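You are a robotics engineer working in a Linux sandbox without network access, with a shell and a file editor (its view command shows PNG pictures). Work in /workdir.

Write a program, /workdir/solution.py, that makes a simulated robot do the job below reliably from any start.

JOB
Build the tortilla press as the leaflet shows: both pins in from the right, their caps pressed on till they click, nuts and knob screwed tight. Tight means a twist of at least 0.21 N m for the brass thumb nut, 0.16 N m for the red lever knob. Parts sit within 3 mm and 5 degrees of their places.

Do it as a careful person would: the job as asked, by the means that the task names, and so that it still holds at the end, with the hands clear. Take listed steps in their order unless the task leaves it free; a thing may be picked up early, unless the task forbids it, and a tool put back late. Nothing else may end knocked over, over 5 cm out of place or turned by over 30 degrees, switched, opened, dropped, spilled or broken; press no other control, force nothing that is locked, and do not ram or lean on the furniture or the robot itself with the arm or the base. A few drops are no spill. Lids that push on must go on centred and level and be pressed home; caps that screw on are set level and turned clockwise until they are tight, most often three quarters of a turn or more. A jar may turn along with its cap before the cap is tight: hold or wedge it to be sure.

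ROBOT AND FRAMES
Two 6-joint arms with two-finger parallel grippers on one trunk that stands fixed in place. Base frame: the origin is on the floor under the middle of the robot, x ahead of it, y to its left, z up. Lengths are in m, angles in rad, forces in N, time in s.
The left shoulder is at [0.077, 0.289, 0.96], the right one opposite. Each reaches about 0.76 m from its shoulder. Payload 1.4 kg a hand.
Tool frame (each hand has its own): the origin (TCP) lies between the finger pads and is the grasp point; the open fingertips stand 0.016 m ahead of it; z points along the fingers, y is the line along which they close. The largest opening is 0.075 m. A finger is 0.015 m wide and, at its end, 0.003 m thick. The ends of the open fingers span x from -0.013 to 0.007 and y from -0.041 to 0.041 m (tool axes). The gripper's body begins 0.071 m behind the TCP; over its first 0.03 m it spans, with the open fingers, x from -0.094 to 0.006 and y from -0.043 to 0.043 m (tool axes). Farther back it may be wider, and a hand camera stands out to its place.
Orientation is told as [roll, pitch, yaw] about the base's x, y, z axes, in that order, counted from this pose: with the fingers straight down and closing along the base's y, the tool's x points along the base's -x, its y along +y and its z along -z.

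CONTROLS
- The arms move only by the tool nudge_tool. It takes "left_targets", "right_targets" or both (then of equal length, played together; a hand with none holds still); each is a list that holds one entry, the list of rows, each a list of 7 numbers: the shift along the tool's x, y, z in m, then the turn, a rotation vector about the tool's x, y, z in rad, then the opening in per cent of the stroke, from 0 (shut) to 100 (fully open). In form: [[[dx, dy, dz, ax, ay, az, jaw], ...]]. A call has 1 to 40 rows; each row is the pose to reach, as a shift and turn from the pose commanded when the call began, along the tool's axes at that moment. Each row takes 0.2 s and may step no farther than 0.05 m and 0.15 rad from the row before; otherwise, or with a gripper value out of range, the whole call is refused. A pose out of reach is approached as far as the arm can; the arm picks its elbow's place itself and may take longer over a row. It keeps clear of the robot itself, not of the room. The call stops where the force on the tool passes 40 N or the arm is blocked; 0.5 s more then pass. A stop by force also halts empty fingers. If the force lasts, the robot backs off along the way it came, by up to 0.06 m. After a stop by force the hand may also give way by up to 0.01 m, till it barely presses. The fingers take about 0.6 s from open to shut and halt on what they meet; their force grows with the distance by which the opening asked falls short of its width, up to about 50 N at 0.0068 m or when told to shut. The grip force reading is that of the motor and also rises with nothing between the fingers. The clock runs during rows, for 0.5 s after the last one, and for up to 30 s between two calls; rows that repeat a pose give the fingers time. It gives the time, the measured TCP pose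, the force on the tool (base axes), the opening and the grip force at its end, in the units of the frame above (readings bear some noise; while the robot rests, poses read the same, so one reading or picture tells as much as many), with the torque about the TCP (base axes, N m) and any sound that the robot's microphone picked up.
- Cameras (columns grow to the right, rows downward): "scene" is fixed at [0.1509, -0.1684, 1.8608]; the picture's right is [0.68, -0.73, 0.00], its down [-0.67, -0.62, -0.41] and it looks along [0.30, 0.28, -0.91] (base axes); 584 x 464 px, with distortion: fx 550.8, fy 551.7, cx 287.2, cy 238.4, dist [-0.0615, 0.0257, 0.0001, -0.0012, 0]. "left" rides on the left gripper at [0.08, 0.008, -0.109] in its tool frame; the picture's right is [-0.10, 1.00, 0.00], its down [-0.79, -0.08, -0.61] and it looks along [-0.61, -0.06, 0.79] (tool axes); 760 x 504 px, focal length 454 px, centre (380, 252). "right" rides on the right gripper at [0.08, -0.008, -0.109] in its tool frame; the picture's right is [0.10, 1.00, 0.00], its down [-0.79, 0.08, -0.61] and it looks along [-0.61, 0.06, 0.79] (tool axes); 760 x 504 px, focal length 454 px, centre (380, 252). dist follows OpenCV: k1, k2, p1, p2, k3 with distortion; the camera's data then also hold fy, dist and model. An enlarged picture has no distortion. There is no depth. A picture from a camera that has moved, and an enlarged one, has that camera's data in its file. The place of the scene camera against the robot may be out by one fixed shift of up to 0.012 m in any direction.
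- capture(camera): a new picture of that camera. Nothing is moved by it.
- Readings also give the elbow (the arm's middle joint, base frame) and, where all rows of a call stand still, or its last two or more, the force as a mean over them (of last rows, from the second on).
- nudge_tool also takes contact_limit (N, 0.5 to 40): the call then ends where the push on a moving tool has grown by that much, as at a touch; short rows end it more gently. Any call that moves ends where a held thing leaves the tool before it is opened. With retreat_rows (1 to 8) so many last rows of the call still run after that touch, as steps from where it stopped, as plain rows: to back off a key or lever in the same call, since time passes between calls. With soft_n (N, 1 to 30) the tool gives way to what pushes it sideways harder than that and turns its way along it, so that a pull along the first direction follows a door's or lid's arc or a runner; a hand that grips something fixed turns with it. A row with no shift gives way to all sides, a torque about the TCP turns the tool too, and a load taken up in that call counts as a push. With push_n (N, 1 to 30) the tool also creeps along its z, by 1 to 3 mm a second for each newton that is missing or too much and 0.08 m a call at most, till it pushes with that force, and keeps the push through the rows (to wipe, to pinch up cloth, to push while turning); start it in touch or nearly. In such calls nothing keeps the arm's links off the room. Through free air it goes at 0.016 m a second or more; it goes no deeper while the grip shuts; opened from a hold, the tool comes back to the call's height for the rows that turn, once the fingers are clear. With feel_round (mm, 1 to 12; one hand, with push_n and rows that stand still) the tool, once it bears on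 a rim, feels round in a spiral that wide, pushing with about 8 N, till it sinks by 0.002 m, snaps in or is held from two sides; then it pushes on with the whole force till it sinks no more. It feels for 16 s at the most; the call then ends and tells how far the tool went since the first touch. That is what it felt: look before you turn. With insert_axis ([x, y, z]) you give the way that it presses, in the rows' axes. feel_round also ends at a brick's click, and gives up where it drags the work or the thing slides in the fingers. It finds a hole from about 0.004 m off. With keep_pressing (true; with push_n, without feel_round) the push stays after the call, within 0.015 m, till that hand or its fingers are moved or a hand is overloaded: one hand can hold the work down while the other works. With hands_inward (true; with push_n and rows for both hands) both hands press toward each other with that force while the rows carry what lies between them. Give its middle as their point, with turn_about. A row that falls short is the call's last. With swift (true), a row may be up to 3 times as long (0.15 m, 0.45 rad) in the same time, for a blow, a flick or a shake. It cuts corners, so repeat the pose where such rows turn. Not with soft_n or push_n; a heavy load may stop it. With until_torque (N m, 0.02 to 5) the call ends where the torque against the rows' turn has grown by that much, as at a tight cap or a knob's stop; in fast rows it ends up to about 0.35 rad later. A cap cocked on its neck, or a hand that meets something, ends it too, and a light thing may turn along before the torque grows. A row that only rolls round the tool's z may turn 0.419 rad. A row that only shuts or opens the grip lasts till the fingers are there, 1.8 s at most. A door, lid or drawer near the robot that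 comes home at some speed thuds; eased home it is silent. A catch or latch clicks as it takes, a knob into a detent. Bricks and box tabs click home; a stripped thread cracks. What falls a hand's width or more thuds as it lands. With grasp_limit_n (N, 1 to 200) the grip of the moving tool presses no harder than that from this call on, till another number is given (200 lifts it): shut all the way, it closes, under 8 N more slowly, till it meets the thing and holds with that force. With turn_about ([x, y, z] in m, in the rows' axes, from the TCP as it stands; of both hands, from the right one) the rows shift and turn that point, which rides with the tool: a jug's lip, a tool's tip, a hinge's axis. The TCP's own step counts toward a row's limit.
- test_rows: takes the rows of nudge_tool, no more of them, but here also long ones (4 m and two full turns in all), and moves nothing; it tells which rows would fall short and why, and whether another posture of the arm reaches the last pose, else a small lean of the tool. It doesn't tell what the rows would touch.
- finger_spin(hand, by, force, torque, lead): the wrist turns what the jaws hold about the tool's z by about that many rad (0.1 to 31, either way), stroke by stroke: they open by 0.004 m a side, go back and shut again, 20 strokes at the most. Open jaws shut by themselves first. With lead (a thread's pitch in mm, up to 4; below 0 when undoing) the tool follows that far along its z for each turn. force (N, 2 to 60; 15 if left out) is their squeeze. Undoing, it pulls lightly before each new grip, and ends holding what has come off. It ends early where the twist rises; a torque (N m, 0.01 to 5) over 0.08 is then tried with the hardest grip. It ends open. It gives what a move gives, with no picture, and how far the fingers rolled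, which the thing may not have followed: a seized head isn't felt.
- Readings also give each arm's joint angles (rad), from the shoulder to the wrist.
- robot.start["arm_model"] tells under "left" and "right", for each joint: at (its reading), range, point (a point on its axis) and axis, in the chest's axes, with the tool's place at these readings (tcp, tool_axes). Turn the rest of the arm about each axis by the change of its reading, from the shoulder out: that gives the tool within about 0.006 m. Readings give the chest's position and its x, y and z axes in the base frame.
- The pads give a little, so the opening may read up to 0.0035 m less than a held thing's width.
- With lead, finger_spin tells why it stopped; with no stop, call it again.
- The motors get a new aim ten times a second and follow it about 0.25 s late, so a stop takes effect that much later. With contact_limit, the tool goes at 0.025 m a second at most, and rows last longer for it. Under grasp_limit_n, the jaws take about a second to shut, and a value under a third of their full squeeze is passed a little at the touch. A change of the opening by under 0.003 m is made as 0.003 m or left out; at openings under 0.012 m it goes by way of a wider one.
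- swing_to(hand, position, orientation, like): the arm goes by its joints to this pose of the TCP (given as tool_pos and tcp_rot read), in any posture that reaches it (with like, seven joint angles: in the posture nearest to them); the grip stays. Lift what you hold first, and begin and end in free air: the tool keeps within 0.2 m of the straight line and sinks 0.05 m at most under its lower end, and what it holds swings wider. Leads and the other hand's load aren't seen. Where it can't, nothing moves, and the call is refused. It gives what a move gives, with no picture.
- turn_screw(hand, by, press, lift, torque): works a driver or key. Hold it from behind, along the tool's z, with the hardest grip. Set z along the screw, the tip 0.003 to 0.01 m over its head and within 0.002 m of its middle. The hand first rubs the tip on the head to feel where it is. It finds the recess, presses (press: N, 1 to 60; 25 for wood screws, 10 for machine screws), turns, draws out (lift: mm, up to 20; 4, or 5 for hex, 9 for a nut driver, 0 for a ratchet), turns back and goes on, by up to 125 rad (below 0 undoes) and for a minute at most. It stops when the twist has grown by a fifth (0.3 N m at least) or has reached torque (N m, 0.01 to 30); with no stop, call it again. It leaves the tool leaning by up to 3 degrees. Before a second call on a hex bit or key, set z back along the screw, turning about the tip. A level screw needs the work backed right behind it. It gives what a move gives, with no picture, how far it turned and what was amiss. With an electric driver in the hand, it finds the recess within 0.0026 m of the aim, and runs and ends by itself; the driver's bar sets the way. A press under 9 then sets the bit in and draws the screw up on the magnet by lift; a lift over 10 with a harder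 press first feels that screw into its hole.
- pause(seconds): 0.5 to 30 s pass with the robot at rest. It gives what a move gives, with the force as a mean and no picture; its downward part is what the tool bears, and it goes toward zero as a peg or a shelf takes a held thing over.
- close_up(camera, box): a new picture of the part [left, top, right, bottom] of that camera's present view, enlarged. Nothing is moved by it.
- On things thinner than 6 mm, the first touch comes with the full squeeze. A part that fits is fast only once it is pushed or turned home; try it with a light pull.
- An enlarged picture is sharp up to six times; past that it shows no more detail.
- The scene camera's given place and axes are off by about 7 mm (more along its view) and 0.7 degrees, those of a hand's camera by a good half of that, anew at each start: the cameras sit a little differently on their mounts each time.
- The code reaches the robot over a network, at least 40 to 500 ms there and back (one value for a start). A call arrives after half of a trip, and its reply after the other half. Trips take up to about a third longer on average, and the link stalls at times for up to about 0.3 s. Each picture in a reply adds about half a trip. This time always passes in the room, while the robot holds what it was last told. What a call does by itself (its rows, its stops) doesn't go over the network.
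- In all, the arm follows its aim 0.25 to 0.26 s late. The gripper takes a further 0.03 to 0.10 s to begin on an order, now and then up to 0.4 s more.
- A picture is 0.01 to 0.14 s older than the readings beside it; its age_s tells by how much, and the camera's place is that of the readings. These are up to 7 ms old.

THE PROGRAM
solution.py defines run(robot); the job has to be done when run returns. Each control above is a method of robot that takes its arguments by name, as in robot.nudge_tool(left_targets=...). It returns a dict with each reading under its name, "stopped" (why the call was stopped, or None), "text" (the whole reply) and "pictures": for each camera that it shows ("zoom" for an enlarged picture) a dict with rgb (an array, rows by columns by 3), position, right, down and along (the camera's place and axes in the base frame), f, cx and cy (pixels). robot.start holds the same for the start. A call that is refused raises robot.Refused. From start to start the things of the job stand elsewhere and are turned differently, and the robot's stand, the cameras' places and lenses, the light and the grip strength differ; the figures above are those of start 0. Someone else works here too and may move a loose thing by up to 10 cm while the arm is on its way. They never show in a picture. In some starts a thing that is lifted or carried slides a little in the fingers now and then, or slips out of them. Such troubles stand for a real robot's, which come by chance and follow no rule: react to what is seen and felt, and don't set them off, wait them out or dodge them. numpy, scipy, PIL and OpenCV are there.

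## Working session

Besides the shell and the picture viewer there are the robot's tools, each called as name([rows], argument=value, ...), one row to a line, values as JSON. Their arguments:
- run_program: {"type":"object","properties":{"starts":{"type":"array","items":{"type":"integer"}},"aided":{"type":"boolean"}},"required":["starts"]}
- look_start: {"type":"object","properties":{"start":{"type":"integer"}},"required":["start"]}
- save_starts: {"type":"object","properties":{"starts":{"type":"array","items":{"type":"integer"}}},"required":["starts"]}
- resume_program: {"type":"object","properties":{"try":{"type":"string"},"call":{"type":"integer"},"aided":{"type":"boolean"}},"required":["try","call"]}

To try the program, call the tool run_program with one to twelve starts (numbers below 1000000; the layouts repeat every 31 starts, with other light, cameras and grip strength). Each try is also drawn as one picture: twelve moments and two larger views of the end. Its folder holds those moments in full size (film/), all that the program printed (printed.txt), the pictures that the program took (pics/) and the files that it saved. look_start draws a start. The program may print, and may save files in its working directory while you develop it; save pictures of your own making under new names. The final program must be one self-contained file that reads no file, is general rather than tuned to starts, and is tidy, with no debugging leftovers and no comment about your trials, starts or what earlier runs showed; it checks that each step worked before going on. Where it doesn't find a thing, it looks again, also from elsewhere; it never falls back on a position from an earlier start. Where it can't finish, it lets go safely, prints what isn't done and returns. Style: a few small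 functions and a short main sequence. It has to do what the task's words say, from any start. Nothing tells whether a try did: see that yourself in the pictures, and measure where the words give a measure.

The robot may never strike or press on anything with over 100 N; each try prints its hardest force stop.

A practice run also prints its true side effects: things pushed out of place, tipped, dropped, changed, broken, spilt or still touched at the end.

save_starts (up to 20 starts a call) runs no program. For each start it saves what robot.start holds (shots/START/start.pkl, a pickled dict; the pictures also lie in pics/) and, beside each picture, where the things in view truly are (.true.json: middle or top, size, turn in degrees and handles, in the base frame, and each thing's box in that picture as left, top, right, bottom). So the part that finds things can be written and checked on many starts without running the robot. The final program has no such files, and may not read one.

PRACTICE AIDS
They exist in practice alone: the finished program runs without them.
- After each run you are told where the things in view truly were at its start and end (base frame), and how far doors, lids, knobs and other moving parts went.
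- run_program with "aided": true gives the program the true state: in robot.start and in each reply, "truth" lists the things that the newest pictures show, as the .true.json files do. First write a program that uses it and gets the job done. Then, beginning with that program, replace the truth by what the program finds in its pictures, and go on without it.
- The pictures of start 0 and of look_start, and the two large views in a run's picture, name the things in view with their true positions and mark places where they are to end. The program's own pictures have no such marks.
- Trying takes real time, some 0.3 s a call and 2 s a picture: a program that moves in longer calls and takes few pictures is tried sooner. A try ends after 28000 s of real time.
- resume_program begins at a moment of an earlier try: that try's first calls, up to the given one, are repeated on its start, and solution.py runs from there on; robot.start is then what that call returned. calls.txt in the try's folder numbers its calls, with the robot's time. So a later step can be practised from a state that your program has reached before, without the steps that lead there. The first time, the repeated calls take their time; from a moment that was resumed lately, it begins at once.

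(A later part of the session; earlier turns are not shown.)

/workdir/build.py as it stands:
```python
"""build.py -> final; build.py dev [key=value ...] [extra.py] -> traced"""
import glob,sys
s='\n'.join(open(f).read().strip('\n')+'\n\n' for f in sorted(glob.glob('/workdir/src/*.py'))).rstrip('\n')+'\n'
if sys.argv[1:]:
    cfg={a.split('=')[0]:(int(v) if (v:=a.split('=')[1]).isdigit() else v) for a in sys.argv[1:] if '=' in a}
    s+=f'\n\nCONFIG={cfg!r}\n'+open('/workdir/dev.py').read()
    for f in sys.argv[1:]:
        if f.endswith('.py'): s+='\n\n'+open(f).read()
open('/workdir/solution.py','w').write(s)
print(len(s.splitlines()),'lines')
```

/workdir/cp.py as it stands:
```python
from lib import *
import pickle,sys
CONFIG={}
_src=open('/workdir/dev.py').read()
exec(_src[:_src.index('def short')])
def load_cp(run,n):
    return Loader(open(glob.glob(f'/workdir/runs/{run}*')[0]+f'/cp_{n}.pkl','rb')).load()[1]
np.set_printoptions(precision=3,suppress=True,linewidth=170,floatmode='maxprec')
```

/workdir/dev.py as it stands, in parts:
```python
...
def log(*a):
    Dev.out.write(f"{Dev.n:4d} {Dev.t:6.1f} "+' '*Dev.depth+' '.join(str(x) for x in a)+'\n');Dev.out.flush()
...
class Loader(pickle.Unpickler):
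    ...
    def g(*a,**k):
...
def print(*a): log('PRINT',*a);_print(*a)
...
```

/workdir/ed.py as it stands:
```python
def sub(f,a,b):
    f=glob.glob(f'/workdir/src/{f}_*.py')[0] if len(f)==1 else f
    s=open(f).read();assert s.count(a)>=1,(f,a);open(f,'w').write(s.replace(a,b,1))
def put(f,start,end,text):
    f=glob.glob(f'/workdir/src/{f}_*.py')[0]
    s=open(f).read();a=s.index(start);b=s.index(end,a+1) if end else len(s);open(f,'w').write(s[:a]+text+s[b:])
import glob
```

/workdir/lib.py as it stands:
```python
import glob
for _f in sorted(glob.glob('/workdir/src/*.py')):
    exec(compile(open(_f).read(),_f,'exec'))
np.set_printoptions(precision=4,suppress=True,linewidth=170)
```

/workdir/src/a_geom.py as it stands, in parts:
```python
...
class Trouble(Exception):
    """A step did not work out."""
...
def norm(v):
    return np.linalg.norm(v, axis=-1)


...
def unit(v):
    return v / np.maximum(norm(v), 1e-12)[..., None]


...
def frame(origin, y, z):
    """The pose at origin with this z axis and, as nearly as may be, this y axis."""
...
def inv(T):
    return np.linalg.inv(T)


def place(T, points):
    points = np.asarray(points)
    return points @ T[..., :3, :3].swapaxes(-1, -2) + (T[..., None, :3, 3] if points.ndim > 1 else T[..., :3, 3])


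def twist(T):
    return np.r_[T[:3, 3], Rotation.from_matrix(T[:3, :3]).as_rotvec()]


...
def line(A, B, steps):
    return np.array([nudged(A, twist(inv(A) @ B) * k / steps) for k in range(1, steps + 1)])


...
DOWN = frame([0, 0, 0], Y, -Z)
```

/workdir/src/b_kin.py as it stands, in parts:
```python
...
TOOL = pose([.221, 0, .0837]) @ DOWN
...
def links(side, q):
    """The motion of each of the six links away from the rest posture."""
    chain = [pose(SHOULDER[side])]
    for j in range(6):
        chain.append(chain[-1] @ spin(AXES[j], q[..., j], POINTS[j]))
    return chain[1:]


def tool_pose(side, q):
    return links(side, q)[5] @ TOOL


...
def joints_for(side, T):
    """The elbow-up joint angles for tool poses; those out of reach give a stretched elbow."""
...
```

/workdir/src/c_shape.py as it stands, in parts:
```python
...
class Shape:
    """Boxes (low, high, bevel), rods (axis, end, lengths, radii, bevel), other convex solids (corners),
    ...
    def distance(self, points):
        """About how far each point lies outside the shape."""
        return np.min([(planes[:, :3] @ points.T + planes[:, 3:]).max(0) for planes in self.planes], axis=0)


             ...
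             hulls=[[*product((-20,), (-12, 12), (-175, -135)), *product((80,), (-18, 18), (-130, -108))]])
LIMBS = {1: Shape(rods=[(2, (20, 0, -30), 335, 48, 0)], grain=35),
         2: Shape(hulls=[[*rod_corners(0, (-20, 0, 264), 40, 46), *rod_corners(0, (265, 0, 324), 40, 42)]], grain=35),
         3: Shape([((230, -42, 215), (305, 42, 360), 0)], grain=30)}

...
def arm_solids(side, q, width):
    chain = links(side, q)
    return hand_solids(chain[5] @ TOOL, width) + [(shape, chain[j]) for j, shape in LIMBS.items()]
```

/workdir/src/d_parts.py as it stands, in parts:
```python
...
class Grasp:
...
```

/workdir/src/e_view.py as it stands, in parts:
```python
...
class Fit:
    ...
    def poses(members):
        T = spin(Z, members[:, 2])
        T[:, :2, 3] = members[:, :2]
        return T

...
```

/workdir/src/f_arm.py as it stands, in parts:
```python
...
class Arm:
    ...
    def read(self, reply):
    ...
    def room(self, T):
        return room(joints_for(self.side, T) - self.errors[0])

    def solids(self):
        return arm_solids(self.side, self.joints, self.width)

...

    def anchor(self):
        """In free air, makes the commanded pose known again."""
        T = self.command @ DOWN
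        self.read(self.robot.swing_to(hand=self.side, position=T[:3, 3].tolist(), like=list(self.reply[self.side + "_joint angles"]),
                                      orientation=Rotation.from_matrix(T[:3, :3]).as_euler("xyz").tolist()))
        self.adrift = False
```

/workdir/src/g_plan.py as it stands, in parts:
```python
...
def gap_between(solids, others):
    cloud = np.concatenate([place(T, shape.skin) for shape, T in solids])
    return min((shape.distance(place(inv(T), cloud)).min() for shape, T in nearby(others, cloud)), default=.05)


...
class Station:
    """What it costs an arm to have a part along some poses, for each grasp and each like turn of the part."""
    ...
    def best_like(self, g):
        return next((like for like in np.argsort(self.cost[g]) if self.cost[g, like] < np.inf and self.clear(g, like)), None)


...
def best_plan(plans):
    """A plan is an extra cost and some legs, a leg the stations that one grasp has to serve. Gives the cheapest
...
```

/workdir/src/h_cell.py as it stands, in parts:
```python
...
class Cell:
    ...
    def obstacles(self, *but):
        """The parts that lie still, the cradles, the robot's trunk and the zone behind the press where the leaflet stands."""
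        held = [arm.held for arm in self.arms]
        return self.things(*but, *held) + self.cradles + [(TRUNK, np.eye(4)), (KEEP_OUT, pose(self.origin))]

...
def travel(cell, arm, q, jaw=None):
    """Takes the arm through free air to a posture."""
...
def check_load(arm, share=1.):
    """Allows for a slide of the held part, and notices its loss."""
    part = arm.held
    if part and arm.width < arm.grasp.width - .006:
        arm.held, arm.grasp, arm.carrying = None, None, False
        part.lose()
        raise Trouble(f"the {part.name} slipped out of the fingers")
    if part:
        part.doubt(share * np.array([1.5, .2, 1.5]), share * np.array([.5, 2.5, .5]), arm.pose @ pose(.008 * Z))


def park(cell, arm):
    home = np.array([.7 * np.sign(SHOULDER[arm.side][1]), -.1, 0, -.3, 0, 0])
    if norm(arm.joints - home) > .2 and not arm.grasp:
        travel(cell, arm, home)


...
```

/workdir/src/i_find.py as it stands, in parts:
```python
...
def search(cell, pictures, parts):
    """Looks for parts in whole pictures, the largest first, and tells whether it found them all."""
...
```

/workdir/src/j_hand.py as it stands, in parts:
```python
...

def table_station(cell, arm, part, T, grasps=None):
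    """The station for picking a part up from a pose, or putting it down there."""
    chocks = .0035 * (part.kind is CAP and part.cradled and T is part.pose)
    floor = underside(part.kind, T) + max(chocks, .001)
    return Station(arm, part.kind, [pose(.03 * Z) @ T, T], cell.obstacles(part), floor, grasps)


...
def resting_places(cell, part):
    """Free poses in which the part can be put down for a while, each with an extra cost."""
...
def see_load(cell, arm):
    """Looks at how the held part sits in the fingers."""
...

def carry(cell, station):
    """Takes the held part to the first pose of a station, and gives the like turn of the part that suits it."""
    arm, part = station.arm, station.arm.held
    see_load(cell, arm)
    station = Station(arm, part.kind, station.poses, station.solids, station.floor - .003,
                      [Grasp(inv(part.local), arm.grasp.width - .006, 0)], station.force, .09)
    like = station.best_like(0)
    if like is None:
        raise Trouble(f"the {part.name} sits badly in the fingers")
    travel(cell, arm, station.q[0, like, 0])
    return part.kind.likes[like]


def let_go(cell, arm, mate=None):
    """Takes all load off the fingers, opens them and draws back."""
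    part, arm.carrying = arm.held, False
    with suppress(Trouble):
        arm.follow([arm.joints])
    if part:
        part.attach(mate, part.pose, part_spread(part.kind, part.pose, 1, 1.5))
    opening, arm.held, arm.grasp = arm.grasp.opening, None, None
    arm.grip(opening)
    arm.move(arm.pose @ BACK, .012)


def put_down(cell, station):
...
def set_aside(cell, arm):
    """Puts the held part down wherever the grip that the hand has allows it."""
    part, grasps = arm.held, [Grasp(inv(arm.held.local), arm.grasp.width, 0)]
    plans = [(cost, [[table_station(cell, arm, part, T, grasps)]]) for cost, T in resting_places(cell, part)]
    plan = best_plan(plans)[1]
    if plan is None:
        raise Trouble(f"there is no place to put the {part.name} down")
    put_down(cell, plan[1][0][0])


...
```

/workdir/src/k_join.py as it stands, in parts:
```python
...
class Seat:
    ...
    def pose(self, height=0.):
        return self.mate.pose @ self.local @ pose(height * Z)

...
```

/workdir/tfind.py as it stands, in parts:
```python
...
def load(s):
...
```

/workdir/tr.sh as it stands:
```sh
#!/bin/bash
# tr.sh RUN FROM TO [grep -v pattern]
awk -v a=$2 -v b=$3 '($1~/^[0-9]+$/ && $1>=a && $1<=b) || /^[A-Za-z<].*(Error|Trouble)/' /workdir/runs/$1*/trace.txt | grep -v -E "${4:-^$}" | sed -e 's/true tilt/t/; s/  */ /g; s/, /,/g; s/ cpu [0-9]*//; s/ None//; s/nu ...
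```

resume_program(try="020_start4", call=515, aided=true)

```text
start 4: the program ran to its end; ended at 1227 s after 21 calls; force stops 0; side effects: press nut1 is still touched; picture: runs/023_start4/film.png
truly, at the start (base frame, m): press base middle [0.449, 0.118, 0.772], turned -94.0 degrees; pressing plate middle [0.494, 0.352, 0.774], turned -91.0 degrees; pressure block middle [0.336, 0.36, 0.759], turned 8.0 degrees; lever fork middle [0.587, -0.125, 0.795], turned -90.0 degrees; press lever middle [0.454, 0.493, 0.768], turned -91.0 degrees; long pin middle [0.465, -0.131, 0.764], turned 0.0 degrees; short pin middle [0.405, -0.071, 0.764], turned 0.0 degrees; red pin cap middle [0.404, -0.16, 0.757], turned 180.0 degrees; red pin cap middle [0.404, -0.215, 0.757], turned 180.0 degrees; brass thumb nut middle [0.306, -0.034, 0.758], turned -144.0 degrees; brass thumb nut middle [0.331, -0.094, 0.758], turned -147.0 degrees; red lever knob middle [0.327, -0.205, 0.765], turned 45.0 degrees; blue prep board middle [0.451, 0.398, 0.744], turned -91.0 degrees; black prep board middle [0.45, -0.13, 0.752], turned -90.0 degrees
truly, at the end (base frame, m): press base middle [0.445, 0.112, 0.772], turned -98.0 degrees; pressing plate middle [0.466, 0.107, 0.796], turned -97.0 degrees; pressure block middle [0.479, 0.106, 0.821], turned -98.0 degrees; lever fork middle [0.344, 0.125, 0.817], turned -98.0 degrees; press lever middle [0.454, 0.493, 0.768], turned -91.0 degrees; long pin middle [0.547, 0.097, 0.781], turned 172.0 degrees; brass thumb nut middle [0.354, 0.193, 0.792], turned -127.0 degrees; brass thumb nut middle [0.34, 0.058, 0.834], turned 167.0 degrees; black prep board middle [0.45, -0.13, 0.752], turned -90.0 degrees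; blue prep board middle [0.451, 0.398, 0.744], turned -91.0 degrees; press leaflet middle [0.749, 0.159, 0.873], turned -95.0 degrees
second nut: the left arm was stopped
second nut: there is no place to put the second nut down
second nut: there is no place to put the second nut down
second nut: there is no place to put the second nut down
second nut: there is no place to put the second nut down
second nut: there is no place to put the second nut down
Stopped: the second nut could not be fitted. Not done: second nut, lever, short pin, second cap, knob
^^^^^^^^^^^^^^^^^^^^^^^^^^^^^^^^^^
                                  orientation=Rotation.from_matrix(T[:3, :3]).as_euler("xyz").tolist()))
                                  ^^^^^^^^^^^^^^^^^^^^^^^^^^^^^^^^^^^^^^^^^^^^^^^^^^^^^^^^^^^^^^^^^^^^^
  File "solution.py", line 1817, in call
    try: r=getattr(s.robot,name)(**k)
           ~~~~~~~~~~~~~~~~~~~~~^^^^^
           ~~~~~~~~~~~~^^
Refused: it found no way there; nothing moved

calls 536 time 1224.6 cpu 12
```

```bash
cd /workdir; W=260 ./tr.sh 023 529 537 'see . (base|plate|long|block|fork|first cap)|NOT . (base|plate|long|block|fork|first)|free_hands|set_aside'; python - <<'E'
import pickle,numpy as np
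C=pickle.load(open('/workdir/runs/023_start4/calls.pkl','rb'))
for n,name,k,r in C[-3:]:
    if name=='nudge_tool': print(n,r['text'])
E
```

```text
 529 1205.7 . r 2 w43.7 g0.1 F[-0.4,-1.2,0.7] T[0.02,-0.01,0.02] 
 530 1206.8 . r 2 w43.7 g0.1 F[-0.2,-0.4,0.5] T[-0.01,-0.02,-0.01] 
 530 1206.8 settled 1.0
 531 1208.2 . r 4 w26.0 g55.8 F[0.09,-0.41,0.31] T[-0.01,0.01,0.02] 
 532 1210.0 . r 5 w26.0 g55.6 F[-0.2,0.0,-1.3] T[0.0,-0.03,0.01] 
 532 1210.0 < fetch station(right)
 532 1210.0 > carry station(right)
 533 1210.0 see r second nut n84 sh0.77 m0.64 [1.3 2.2 2.7] [ 0.7 -0.1 -0.0] err[-0.8 4.0 0.8] t 0 yaw -147.0
 534 1215.0 . r 18 w26.0 g55.8 F[-0.32,-0.32,-0.32] T[0.01,0.01,0.01] 
 534 1215.0 < carry
 534 1215.0 > align right seat of second nut
 534 1215.0 > watch right seat of second nut 0
 535 1224.6 . l 37 w43.0 g0.1 F[1.4,0.3,1.0] T[0.02,-0.01,-0.01] left hand out of reach,approached as far as the arm can: row 33 (row 33: the arm would meet the other arm; short by 0.004 m and 0.017 rad)
 535 1224.6 < watch TROUBLE the left arm was stopped
 535 1224.6 < align TROUBLE the left arm was stopped
 535 1224.6 < place_part TROUBLE the left arm was stopped
 535 1224.6 < screw_on TROUBLE the left arm was stopped
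 535 1224.6 PRINT second nut: the left arm was stopped
 535 1224.6 PRINT second nut: there is no place to put the second nut down
 535 1224.6 PRINT second nut: there is no place to put the second nut down
 535 1224.6 PRINT second nut: there is no place to put the second nut down
 535 1224.6 PRINT second nut: there is no place to put the second nut down
 535 1224.6 PRINT second nut: there is no place to put the second nut down
 535 1224.6 < do_step TROUBLE the second nut could not be fitted
 535 1224.6 PRINT Stopped: the second nut could not be fitted. Not done: second nut,lever,short pin,second cap,knob
 535 1224.6 > park left
 536 1224.6 REFUSED swing_to it found no way there; nothing moved
 536 1224.6 Traceback (most recent call last):
 536 1224.6 PRINT ^^^^^^^^^^^^^^^^^^^^^^^^^^^^^^^^^^
 536 1224.6 == checkpoint end
 536 1224.6 PRINT calls 536 time 1224.6
534 time: 1215.0
left_tool_pos: [0.29, 0.4863, 1.0707]
left_tcp_rot: [-0.012, -0.431, 0.714]
left_contact_force: [0.1, 0.0, -0.3]
left_mean force: [0.36, -0.35, -0.4]
left_wrist_torque: [0.01, 0.01, -0.03]
left_grip_width: 0.043
left_gripper_force: 0.1
left_joint angles: [-0.684, -0.084, 0.0, 1.553, 1.241, 1.571, 0.028]
left_elbow: [0.0582, 0.2989, 1.2231]
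right_tool_pos: [0.3385, 0.0584, 0.8421]
right_tcp_rot: [0.043, -0.537, 0.778]
right_contact_force: [-0.3, -0.3, -0.8]
right_mean force: [-0.32, -0.32, -0.32]
right_wrist_torque: [0.01, 0.01, 0.01]
right_grip_width: 0.026
right_gripper_force: 55.8
right_joint angles: [0.908, 0.501, 0.0, 1.808, 0.293, 1.593, 0.112]
right_elbow: [0.1499, -0.184, 1.1922]
right joints allow a turn about the tool's z of: [1.92, -2.269]
chest position: [0.0002, 0.0, 0.9601]
chest axes: [[1.0, 0.0, 0.0], [0.0, 1.0, 0.0], [0.0, 0.0, 1.0]]
535 time: 1224.6
left_tool_pos: [0.4011, 0.1551, 0.9782]
left_tcp_rot: [0.084, -0.246, -2.1]
left_contact_force: [1.4, 0.3, 1.0]
left_wrist_torque: [0.02, -0.01, -0.01]
left_grip_width: 0.043
left_gripper_force: 0.1
left_joint angles: [0.403, 0.309, 0.0, 1.454, 1.323, 1.316, -1.679]
left_elbow: [0.1519, 0.261, 1.212]
left hand out of reach, approached as far as the arm can: row 33 (row 33: the arm would meet the other arm; short by 0.004 m and 0.017 rad)
right_tool_pos: [0.3384, 0.0583, 0.8419]
right_tcp_rot: [0.044, -0.536, 0.778]
right_contact_force: [0.3, 0.0, -0.3]
right_wrist_torque: [0.0, -0.03, 0.01]
right_grip_width: 0.026
right_gripper_force: 56.0
right_joint angles: [0.908, 0.501, 0.0, 1.808, 0.293, 1.593, 0.112]
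right_elbow: [0.1499, -0.184, 1.1922]
left joints allow a turn about the tool's z of: [0.0, 0.0]
chest position: [0.0002, 0.0, 0.9601]
chest axes: [[1.0, 0.0, 0.0], [0.0, 1.0, 0.0], [0.0, 0.0, 1.0]]
```

View /workdir/runs/023_start4/film.png

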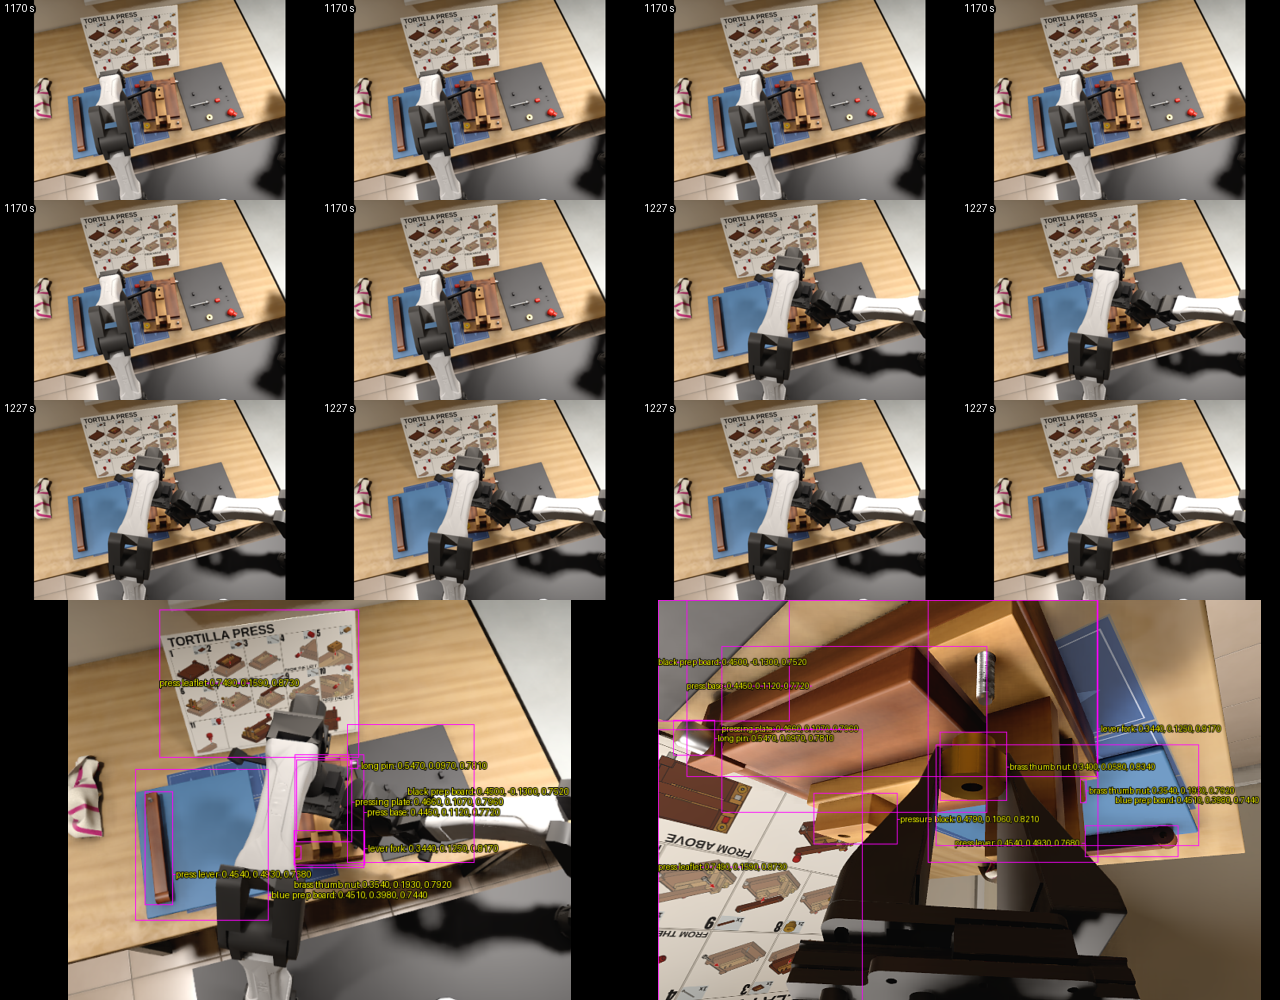

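```bash
cd /workdir; cat > exp_d.py <<'E'
def experiment(robot):
    cell=Cell(robot);L,R=cell.arms;out=[]
    park(cell,L)
    rng=np.random.default_rng(1)
    def rand_rot(n):
        z=unit(rng.normal(size=(n,3))*[.7,.7,0]-Z)
        return frame(np.zeros(3),rng.normal(size=(n,3)),z)
    for spot in ([.36,.0,.93],[.42,.05,.95],[.33,.08,.92]):
        T=rand_rot(400);T[:,:3,3]=spot;q=joints_for('right',T);q=q[room(q)>.3]
        for qq in q:
            try: travel(cell,R,qq,rng.choice([.02,.07]));break
            except Trouble: pass
        for k in range(90):
            while True:
                G=rand_rot(1)[0];G[:3,3]=R.pose[:3,3]+rng.normal(size=3)*.04-R.pose[:3,2]*rng.uniform(-.05,.15)+G[:3,2]*rng.uniform(-.05,.15)
                S=pose(unit(unit(rng.normal(size=3))+Y)*.25)@G
                qs=joints_for('left',line(S,G,28))
                if room(qs).min()>.15 and gap_between(arm_solids('left',qs[0],.04),R.solids())>.049 and gap_between(arm_solids('left',qs[-1],.04),R.solids())<0: break
            path=np.r_[np.linspace(L.q,qs[0],13)[1:],qs]
            rows=[[*twist(inv(L.command)@T).tolist(),L.jaw/.00075] for T in tool_pose('left',path)]
            try: r=robot.robot.test_rows(left_targets=[rows])
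            except robot.Refused as e: log('ref',e);continue
            out.append((path,R.q.copy(),R.width,L.width,r['text']))
            if k<3: log({a:b for a,b in r.items()})
    pickle.dump(out,open('guard.pkl','wb'))
E
python build.py dev cp=020_start4/cp_515.pkl exp_d.py
```

```text
1942 lines
```

resume_program(try="020_start4", call=515)

```text
start 4: the program ran to its end; ended at 1248 s after 276 calls; force stops 0; side effects: none; picture: runs/024_start4/film.png
truly, at the start (base frame, m): press base middle [0.449, 0.118, 0.772], turned -94.0 degrees; pressing plate middle [0.494, 0.352, 0.774], turned -91.0 degrees; pressure block middle [0.336, 0.36, 0.759], turned 8.0 degrees; lever fork middle [0.587, -0.125, 0.795], turned -90.0 degrees; press lever middle [0.454, 0.493, 0.768], turned -91.0 degrees; long pin middle [0.465, -0.131, 0.764], turned 0.0 degrees; short pin middle [0.405, -0.071, 0.764], turned 0.0 degrees; red pin cap middle [0.404, -0.16, 0.757], turned 180.0 degrees; red pin cap middle [0.404, -0.215, 0.757], turned 180.0 degrees; brass thumb nut middle [0.306, -0.034, 0.758], turned -144.0 degrees; brass thumb nut middle [0.331, -0.094, 0.758], turned -147.0 degrees; red lever knob middle [0.327, -0.205, 0.765], turned 45.0 degrees; blue prep board middle [0.451, 0.398, 0.744], turned -91.0 degrees; black prep board middle [0.45, -0.13, 0.752], turned -90.0 degrees
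truly, at the end (base frame, m): press base middle [0.445, 0.112, 0.772], turned -98.0 degrees; pressing plate middle [0.466, 0.107, 0.796], turned -97.0 degrees; pressure block middle [0.479, 0.106, 0.821], turned -98.0 degrees; lever fork middle [0.344, 0.125, 0.817], turned -98.0 degrees; press lever middle [0.454, 0.493, 0.768], turned -91.0 degrees; long pin middle [0.547, 0.097, 0.781], turned 172.0 degrees; red pin cap middle [0.56, 0.195, 0.781], turned 172.0 degrees; brass thumb nut middle [0.354, 0.193, 0.792], turned -127.0 degrees; brass thumb nut middle [0.331, -0.094, 0.758], turned -147.0 degrees; black prep board middle [0.45, -0.13, 0.752], turned -90.0 degrees; blue prep board middle [0.451, 0.398, 0.744], turned -91.0 degrees; press leaflet middle [0.749, 0.159, 0.873], turned -95.0 degrees
calls 521 time 1231.1 cpu 8
```

```bash
cd /workdir; grep -E "text|ref" runs/024*/trace.txt | cut -c1-420 | head -5; python - <<'E'
import pickle,collections,re
G=pickle.load(open('/workdir/runs/024_start4/guard.pkl','rb'))
print(len(G)); print(collections.Counter(re.sub(r'[-\d.]+','#',g[4])[:200] for g in G).most_common(6))
E
```

```text
 519 1186.5 {'stopped': None, 'text': 'left hand would fall short: row 26, 27, 28, 29, 30, 31, 32, 33, 34, 35, 36, 37, 38, 39, 40 (row 26: the arm would meet the other arm; short by 0.011 m and 0.0 rad; no clear posture reaches the last pose from here)', 'left hand would fall short': 'row 26, 27, 28, 29, 30, 31, 32, 33, 34, 35, 36, 37, 38, 39, 40 (row 26: the arm would meet the other arm; short by 0.011 m and 0.0 rad
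 519 1186.5 {'stopped': None, 'text': 'left hand would fall short: row 35, 36, 37, 38, 39, 40 (row 35: the arm would meet the other arm; short by 0.009 m and 0.0 rad; no clear posture reaches the last pose from here; it does with the tool turned by [-0.332, -0.157, -0.367] rad about the base axes)', 'left hand would fall short': 'row 35, 36, 37, 38, 39, 40 (row 35: the arm would meet the other arm; short by 0.009 m a
 519 1186.5 {'stopped': None, 'text': 'left hand would fall short: row 24, 25, 26, 27, 28, 29, 30, 31, 32, 33, 34, 35, 36, 37, 38, 39, 40 (row 24: the arm would meet the other arm; short by 0.006 m and 0.0 rad; no clear posture reaches the last pose from here)', 'left hand would fall short': 'row 24, 25, 26, 27, 28, 29, 30, 31, 32, 33, 34, 35, 36, 37, 38, 39, 40 (row 24: the arm would meet the other arm; short by 0.0
 520 1210.3 {'stopped': None, 'text': 'left hand would fall short: row 25, 26, 27, 28, 29, 30, 31, 32, 33, 34, 35, 36, 37, 38, 39, 40 (row 25: the arm would meet the other arm; short by 0.008 m and 0.0 rad; no clear posture reaches the last pose from here)', 'left hand would fall short': 'row 25, 26, 27, 28, 29, 30, 31, 32, 33, 34, 35, 36, 37, 38, 39, 40 (row 25: the arm would meet the other arm; short by 0.008 m and
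 520 1210.3 {'stopped': None, 'text': 'left hand would fall short: row 28, 29, 30, 31, 32, 33, 34, 35, 36, 37, 38, 39, 40 (row 28: the arm would meet the other arm; short by 0.009 m and 0.0 rad; no clear posture reaches the last pose from here; it does with the tool turned by [-0.244, -0.07, -0.454] rad about the base axes)', 'left hand would fall short': 'row 28, 29, 30, 31, 32, 33, 34, 35, 36, 37, 38, 39, 40 (row 2
270
[('every row is in reach', 36), ('left hand would fall short: row #, #, #, #, # (row #: the arm would meet the other arm; short by # m and # rad; no clear posture reaches the last pose from here; it does with the tool turned by [#, #,', 14), ('left hand would fall short: row #, #, #, #, #, #, #, #, #, #, #, #, #, #, # (row #: the arm would meet the other arm; short by # m and # rad; no clear posture reaches the last pose from here)', 11), ('left hand would fall short: row #, #, #, #, #, #, #, #, #, #, #, #, #, #, #, #, #, # (row #: the arm would meet the other arm; short by # m and # rad; no clear posture reaches the last pose from here)', 10), ('left hand would fall short: row #, #, #, #, #, #, #, #, #, #, #, #, #, # (row #: the arm would meet the other arm; short by # m and # rad; no clear posture reaches the last pose from here)', 10), ('left hand would fall short: row #, #, #, #, #, #, #, #, # (row #: the arm would meet the other arm; short by # m and # rad; no clear posture reaches the last pose from here; it does with the tool turn', 10)]
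```

```bash
cd /workdir; cat > tguard.py <<'E'
from cp import *
import re
G=pickle.load(open('/workdir/runs/024_start4/guard.pkl','rb'))
names=['lens','palm','fing','fing','upper','fore','wrist']
def dist(a,b):
    A,B=place(a[1],a[0].skin),place(b[1],b[0].skin)
    return min(b[0].distance(place(inv(b[1]),A)).min(),a[0].distance(place(inv(a[1]),B)).min())
rows=[];S=[]
for path,qr,wr,wl,text in G:
    m=re.search(r'\(row (\d+): the arm would meet the other arm; short by ([\d.]+)',text)
    if not m: 
        if 'every' in text: S.append((path[-1],qr,wl,wr,1))
        continue
    k=int(m[1])-1
    if k<13: continue
    step=norm(tool_pose('left',path[k])[:3,3]-tool_pose('left',path[k-1])[:3,3])
    q=path[k]+(path[k-1]-path[k])*min(float(m[2])/step,1)
    S.append((q,qr,wl,wr,0))
    L,R=arm_solids('left',q,wl),arm_solids('right',qr,wr)
    D=np.array([[dist(a,b) for b in R] for a in L]);i,j=np.unravel_index(D.argmin(),D.shape)
    rows.append((tuple(sorted((names[i],names[j]))),D.min()*1e3))
import collections
d=collections.defaultdict(list)
for k,v in rows: d[k].append(v)
for k,v in d.items(): print(k,len(v),np.percentile(v,[0,25,50,75,90,100]).round())
pickle.dump(S,open('guardS.pkl','wb'))
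E
python tguard.py
```

```text
('fore', 'fore') 3 [-25. -21. -17. -15. -13. -12.]
('fing', 'wrist') 57 [-14.  -4.   3.   9.  19.  45.]
('palm', 'palm') 11 [-14.  -9.  -6.   2.   5.   8.]
('fore', 'wrist') 3 [17. 25. 32. 38. 41. 43.]
('fing', 'palm') 46 [-19.  -9.  -6.   8.  20.  31.]
('fing', 'lens') 19 [-14. -12.  -8.   1.  20.  25.]
('fing', 'fore') 10 [-4.  8. 12. 37. 43. 54.]
('lens', 'palm') 10 [-27. -15. -12.  -6.  10.  26.]
('wrist', 'wrist') 2 [-30. -11.   8.  26.  38.  45.]
('palm', 'wrist') 13 [-12.   3.   8.  19.  30.  43.]
('fing', 'fing') 12 [-10.  -5.   5.  15.  26.  28.]
('fore', 'palm') 4 [ 3.  4. 12. 24. 33. 39.]
('lens', 'wrist') 6 [-11.   3.   6.  21.  26.  27.]
('lens', 'lens') 1 [7. 7. 7. 7. 7. 7.]
('fing', 'upper') 1 [39. 39. 39. 39. 39. 39.]
```

```bash
cd /workdir; cat > tguard2.py <<'E'
from cp import *
from scipy.optimize import least_squares
S=pickle.load(open('guardS.pkl','rb'))
ql=np.array([s[0] for s in S]);qr=np.array([s[1] for s in S]);free=np.array([s[4] for s in S])>0
CL,CR=links('left',ql),links('right',qr)
def caps(C,P,side):
    fr=[C[2],C[3],C[5]@TOOL,C[5]@TOOL,C[5]@TOOL]
    return [place(T,p[:3]+np.linspace(0,1,12)[:,None]*(p[3:6]-p[:3])) for T,p in zip(fr,P)]
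P0=np.array([[20,0,264,265,0,324,45],[265,0,324,265,0,215,45],[-44,0,-190,-44,0,-90,45],[-30,0,-80,0,0,0,25],[60,0,-115,80,0,-109,25]])*1e-3
def D(x):
    P=x.reshape(-1,7);A,B=caps(CL,P,0),caps(CR,P,1)
    return np.array([[norm(a[:,:,None]-b[:,None]).min((1,2))-pa[6]-pb[6] for b,pb in zip(B,P)] for a,pa in zip(A,P)])
def res(x):
    d=D(x).min((0,1));return np.r_[np.where(free,np.minimum(d,0),d)*1e3,(x-P0.ravel())*1e3*.06]
r=least_squares(res,P0.ravel(),loss='soft_l1',f_scale=3,x_scale=.01,max_nfev=80)
print((r.x.reshape(-1,7)*1e3).round());d=D(r.x);m=d.min((0,1))[~free]*1e3;print(np.percentile(m,[0,5,25,50,75,95,100]).round(1))
k=d.reshape(25,-1).argmin(0)[~free];print(np.bincount(np.r_[k//5,k%5]))
E
OMP_NUM_THREADS=1 python tguard2.py
```

```text
[[  -5. -122.  281.  219.   45.  366.   19.]
 [ 247.  -11.  336.  325.   -0.  255.   43.]
 [ -76.   -9. -247.  -75.  -43.  -56.   14.]
 [ -47.   76.  -98.    7.  -22.   37.    6.]
 [  40.   38. -117.  100.  -11. -116.    3.]]
[-16.5  -9.2  -3.3   0.4   4.7  14.2  30.7]
[ 11 194  91  82  18]
```

```bash
cd /workdir; cat > tguard3.py <<'E'
from cp import *
S=pickle.load(open('guardS.pkl','rb'))
names=['lens','palm','fing','fing','upper','fore','wrist']
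LIMBS[3]=Shape([((230, -42, 215), (305, 42, 360), 0)],[(0,(300,0,255),55,36,0)], grain=14)
def dist(a,b):
    A,B=place(a[1],a[0].skin),place(b[1],b[0].skin)
    from scipy.spatial import cKDTree
    d,i=cKDTree(A).query(B);j=d.argmin()
    return min(b[0].distance(place(inv(b[1]),A)).min(),a[0].distance(place(inv(a[1]),B)).min()),a[0].skin[i[j]],b[0].skin[j]
out=[]
for q,qr,wl,wr,free in S:
    if free: continue
    L,R=arm_solids('left',q,wl),arm_solids('right',qr,wr)
    out.append(min(((*dist(a,b),names[i],names[j],wr) for i,a in enumerate(L) for j,b in enumerate(R)),key=lambda t:t[0]))
out.sort(key=lambda t:-t[0])
print(np.percentile([o[0]*1e3 for o in out],[0,10,25,50,75,90,95,100]).round())
for o in out[:26]: print(round(o[0]*1e3),o[3],(o[1]*1e3).round(),o[4],(o[2]*1e3).round(),round(o[5],3))
E
OMP_NUM_THREADS=1 python tguard3.py
```

```text
[-30. -14.  -9.  -3.   3.   7.   9.  39.]
39 upper [ 20. -48. 305.] fing [-96. -19. -55.] 0.07
29 fore [ 90. -43. 293.] wrist [355.  25. 230.] 0.07
28 upper [ 20. -48. 305.] wrist [355.  25. 230.] 0.07
11 wrist [276. -42. 304.] fing [-92.   3. -52.] 0.02
11 wrist [247. -42. 360.] fing [-15.  -2.   4.] 0.07
10 fore [265. -42. 324.] fing [-96. -19. -55.] 0.07
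9 wrist [247. -42. 320.] fing [-96. -19. -55.] 0.07
9 fing [-46. -22. -52.] wrist [355.  -0. 255.] 0.07
9 wrist [316. -25. 280.] fing [ 7.  0. 15.] 0.02
9 wrist [247. -42. 344.] wrist [355.  33. 241.] 0.07
9 wrist [355.  14. 222.] wrist [259.  42. 288.] 0.07
9 fing [-81. -15. -52.] wrist [355.   0. 291.] 0.07
9 wrist [230. -42. 344.] fing [-85. -21. -72.] 0.07
8 wrist [263. -42. 279.] fing [-6.  0. 15.] 0.02
8 wrist [284. -42. 320.] wrist [355.  25. 230.] 0.07
8 wrist [247. -42. 336.] fing [-96. -19. -55.] 0.07
8 fing [-96. -19. -55.] wrist [355. -17. 244.] 0.07
8 wrist [355. -14. 288.] fing [  4.  16. -37.] 0.02
7 wrist [247. -42. 304.] wrist [355.  34. 245.] 0.07
7 lens [  96.  -24. -126.] lens [ 96.   3. -93.] 0.02
6 fing [  3. -21. -52.] wrist [355.  25. 230.] 0.07
6 wrist [355.   9. 271.] fing [ 7.  2. -3.] 0.02
6 wrist [234. -42. 344.] fing [-96. -19. -55.] 0.07
6 fing [-4.  3.  4.] wrist [230.  42. 215.] 0.07
6 wrist [288. -42. 288.] fing [-6.  0. 15.] 0.02
6 wrist [355. -33. 241.] fing [-13.   7. -19.] 0.02
```

```bash
cd /workdir
python - <<'E'
import sys;sys.path.insert(0,'/workdir')
from ed import *
sub('c','Shape(rods=[(2, (20, 0, -30), 335, 48, 0)], grain=35)','Shape(rods=[(2, (20, 0, -30), 335, 48, 0), (1, (20, -70, 264), 140, 48, 0)], grain=35)')
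sub('c','Shape([((230, -42, 215), (305, 42, 360), 0)], grain=30)','Shape([((230, -42, 215), (305, 42, 360), 0)], [(0, (300, 0, 255), 55, 36, 0)], grain=30)')
put('f','    def anchor(self):',None,'''    def anchor(self):
        """In free air, makes the commanded pose known again."""
        T = self.command @ DOWN
        with suppress(self.robot.Refused):
            self.read(self.robot.swing_to(hand=self.side, position=T[:3, 3].tolist(), like=list(self.reply[self.side + "_joint angles"]),
                                          orientation=Rotation.from_matrix(T[:3, :3]).as_euler("xyz").tolist()))
            self.adrift = False
''')
put('j','def carry(','def let_go(','''def as_held(station):
    """The same station for the grasp that the hand now has, which may be less roomy than the one planned."""
    arm, part = station.arm, station.arm.held
    return Station(arm, part.kind, station.poses, station.solids, station.floor - .004,
                   [Grasp(inv(part.local), arm.grasp.width - .008, 0)], station.force, .09)


def carry(cell, station):
    """Takes the held part to the first pose of a station, and gives the like turn of the part that suits it."""
    arm, part = station.arm, station.arm.held
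    see_load(cell, arm)
    station = as_held(station)
    like = station.best_like(0)
    if like is None:
        raise Trouble(f"the {part.name} sits badly in the fingers")
    travel(cell, arm, station.q[0, like, 0])
    return part.kind.likes[like]


''')
sub('j','''    part, grasps = arm.held, [Grasp(inv(arm.held.local), arm.grasp.width, 0)]
    plans = [(cost, [[table_station(cell, arm, part, T, grasps)]]) for cost, T in resting_places(cell, part)]
    plan = best_plan(plans)[1]
    if plan is None:
        raise Trouble(f"there is no place to put the {part.name} down")
    put_down(cell, plan[1][0][0])''','''    part = arm.held
    stations = [(cost, table_station(cell, arm, part, T)) for cost, T in resting_places(cell, part)]
    plan = best_plan([(cost, [[as_held(station)]], station) for cost, station in stations])[1]
    if plan is None:
        raise Trouble(f"there is no place to put the {part.name} down")
    park(cell, arm.partner)
    put_down(cell, plan[2])''')
sub('j','def table_station(cell, arm, part, T, grasps=None):','def table_station(cell, arm, part, T):')
sub('j','cell.obstacles(part), floor, grasps)','cell.obstacles(part), floor)')
E
cat > t_.py <<'E'
from cp import *
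cell=load_cp('023',536);arm=cell.arms[1];part=arm.held
print(cell.spots, inv(part.local)[:3].round(3))
st=[(c,table_station(cell,arm,part,T)) for c,T in resting_places(cell,part)]
print(len(st))
for c,s in st[:60:6]:
    h=as_held(s);print(c,s.poses[-1][:3,3].round(3),h.cost.min(),h.best_like(0))
print(best_plan([(c,[[as_held(s)]],s) for c,s in st])[0])
E
python t_.py; python build.py dev cp=020_start4/cp_515.pkl
```

```text
[(array([0.478, 0.356, 0.75 ]), np.float64(0.12531703794775872)), (array([0.324, 0.366, 0.751]), np.float64(0.0342158223633453)), (array([ 0.585, -0.118,  0.747]), np.float64(0.09897757321737083)), (array([ 0.301, -0.032,  0.749]), np.float64(0.0171011695506477)), (array([ 0.331, -0.088,  0.747]), np.float64(0.0171011695506477))] [[ 0.43   0.866 -0.254  0.001]
 [ 0.741 -0.5   -0.448  0.002]
 [-0.515  0.004 -0.857  0.018]]
168
0 [0.478 0.356 0.75 ] inf None
2 [0.488 0.35  0.763] inf None
2 [0.468 0.362 0.763] inf None
2 [0.324 0.354 0.764] inf None
2 [0.325 0.377 0.764] inf None
2 [ 0.574 -0.123  0.761] inf None
2 [ 0.595 -0.113  0.761] inf None
0 [ 0.301 -0.032  0.749] 0.3052368888129967 15
2 [ 0.311 -0.038  0.763] inf None
2 [ 0.291 -0.025  0.763] inf None
0.23463857648371614
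1923 lines
```

resume_program(try="020_start4", call=515, aided=true)

```text
start 4: the program ran to its end; ended at 2940 s after 641 calls; force stops 0; side effects: none; picture: runs/025_start4/film.png
truly, at the start (base frame, m): press base middle [0.449, 0.118, 0.772], turned -94.0 degrees; pressing plate middle [0.494, 0.352, 0.774], turned -91.0 degrees; pressure block middle [0.336, 0.36, 0.759], turned 8.0 degrees; lever fork middle [0.587, -0.125, 0.795], turned -90.0 degrees; press lever middle [0.454, 0.493, 0.768], turned -91.0 degrees; long pin middle [0.465, -0.131, 0.764], turned 0.0 degrees; short pin middle [0.405, -0.071, 0.764], turned 0.0 degrees; red pin cap middle [0.404, -0.16, 0.757], turned 180.0 degrees; red pin cap middle [0.404, -0.215, 0.757], turned 180.0 degrees; brass thumb nut middle [0.306, -0.034, 0.758], turned -144.0 degrees; brass thumb nut middle [0.331, -0.094, 0.758], turned -147.0 degrees; red lever knob middle [0.327, -0.205, 0.765], turned 45.0 degrees; blue prep board middle [0.451, 0.398, 0.744], turned -91.0 degrees; black prep board middle [0.45, -0.13, 0.752], turned -90.0 degrees
truly, at the end (base frame, m): press base middle [0.445, 0.112, 0.772], turned -98.0 degrees; pressing plate middle [0.466, 0.107, 0.796], turned -98.0 degrees; pressure block middle [0.479, 0.106, 0.821], turned -98.0 degrees; lever fork middle [0.344, 0.126, 0.817], turned -98.0 degrees; press lever middle [0.461, 0.11, 0.852], turned -98.0 degrees; long pin middle [0.547, 0.097, 0.781], turned 172.0 degrees; short pin middle [0.344, 0.125, 0.844], turned -9.0 degrees; red pin cap middle [0.35, 0.168, 0.844], turned -9.0 degrees; red pin cap middle [0.56, 0.195, 0.781], turned 172.0 degrees; brass thumb nut middle [0.354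, 0.194, 0.792], turned -126.0 degrees; brass thumb nut middle [0.335, 0.059, 0.792], turned 131.0 degrees; red lever knob middle [0.609, 0.086, 0.756], turned -44.0 degrees; blue prep board middle [0.451, 0.398, 0.744], turned -91.0 degrees; red peg middle [0.36, -0.715, 0.748], turned -6.0 degrees; green peg middle [0.365, -0.77, 0.748], turned 5.0 degrees
knob: the knob is not where it was
knob: the knob could not be made out
knob: the knob could not be made out
knob: the knob could not be made out
knob: the knob could not be made out
knob: the knob could not be made out
Stopped: the knob could not be fitted. Not done: knob
calls 1156 time 2940.3 cpu 308
```

```bash
cd /workdir; grep -E "PRINT|checkpoint|< (stroke|drive|peck|verify)|Error|heard|REFUSED|STOP|reach" runs/025*/trace.txt | sed 's/  */ /g; s/cpu [0-9]*//' | cut -c1-130 | awk '!/stroke/ || NR%1==0' | sed -e 's/< stroke \([^ ]*\) offset \[[^]]* \([^ ]*\)\].*/S \1 z\2/' | awk '{ if ($3=="S") printf "%s:%.2f(%s) ",$1,$4,$5; else print }'
```

```text
 515 0.0 == checkpoint do_step
 551 1238.8 < drive False offset [-0.6 -0.8 16.0] turn [-0.3 0.4 -0.2] 
 560 1246.9 < drive False offset [ 0.1 -1.5 16.0] turn [-0.4 0.1 -0.3] 
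 570 1256.0 < drive False offset [-0.1 0.7 15.9] turn [-0.4 0.2 0.0] 
 583 1268.2 < drive True offset [1.3 0.8 0.8] turn [ 0.5 -0.3 -0.3] 
 584 1268.2 < peck True offset [1.3 1.0 1.2] turn [0.1 0.0 0.4] 
597:0.03(z8.3) 599:0.08(z6.8) 602:-0.02(z6.6) 603:0.04(z6.3) 606:0.02(z6.1) 608:0.04(z4.9) 611:0.04(z4.7) 612:-0.03(z4.5) 615:0.04(z4.2) 617:-0.00(z4.4) 620:0.01(z4.1) 621:0.08(z3.9) 624:0.01(z3.7) 626:0.04(z2.5) 629:0.01(z2.3) 630:-0.02(z2.0) 633:0.00(z1.8) 635:0.01(z2.5) 638:0.04(z2.2) 639:0.02(z2.0) 642:0.04(z1.8) 644:0.05(z1.6) 647:0.04(z1.3) 648:0.06(z1.1) 651:0.02(z0.9) 653:0.02(z0.8) 656:-0.03(z0.6) 657:-0.02(z0.3) 660:0.04(z0.1) 662:0.04(z-0.0) 665:0.02(z-0.0) 666:0.09(z-0.0) 669:0.68(z-0.0) 671:0.54(z-0.3)  678 1558.5 < verify None offset [ 0.3 -0.1 -0.2] turn [-0.0 0.1 0.0] 
 678 1558.5 == checkpoint do_step
 721 1632.6 < drive True offset [-0.0 0.5 0.6] turn [-0.3 -0.1 0.1] 
 722 1632.6 < peck True offset [-0.0 0.6 1.0] turn [-0.4 0.0 -0.0] 
 731 1661.9 < verify None offset [-0.3 0.4 0.5] turn [-0.5 -0.1 0.0] 
 731 1661.9 == checkpoint do_step
 779 1753.1 < drive True offset [-0.7 0.3 -1.0] turn [-0.2 0.2 -0.2] 
 780 1753.1 < peck True offset [-1.5 0.3 -3.2] turn [-0.1 0.2 -0.6] 
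 788 1778.9 < verify None offset [ 0.5 0.5 -1.0] turn [-0.0 -0.2 0.0] 
 788 1778.9 == checkpoint do_step
 840 1894.1 < drive True offset [-0.4 -0.4 0.6] turn [ 0.1 0.1 -0.1] 
 841 1894.1 < peck True offset [-0.2 -0.5 0.2] turn [-0.2 -0.1 -0.1] 
 851 1907.6 . nudge l 3 w16.8 g55.8 F[1.6, 12.7, -0.4] T[0.32, -0.05, -0.05] heard: snap
 870 1947.6 < verify None offset [-0.9 -0.2 0.9] turn [ 0.2 0.0 -0.0] 
 870 1947.6 == checkpoint do_step
 917 2050.9 < drive True offset [-0.5 -0.1 -0.1] turn [-0.2 -0.2 0.1] 
 918 2050.9 < peck True offset [-0.3 -1.0 0.6] turn [-0.6 -0.5 -0.2] 
 925 2070.2 PRINT knob: the knob is not where it was
 962 2204.4 PRINT knob: the knob could not be made out
 999 2360.6 PRINT knob: the knob could not be made out
1056 2600.4 PRINT knob: the knob could not be made out
1107 2755.5 PRINT knob: the knob could not be made out
1155 2930.8 PRINT knob: the knob could not be made out
1155 2930.8 PRINT Stopped: the knob could not be fitted. Not done: knob
1156 2940.3 == checkpoint end
1156 2940.3 PRINT calls 1156 time 2940.3 
```

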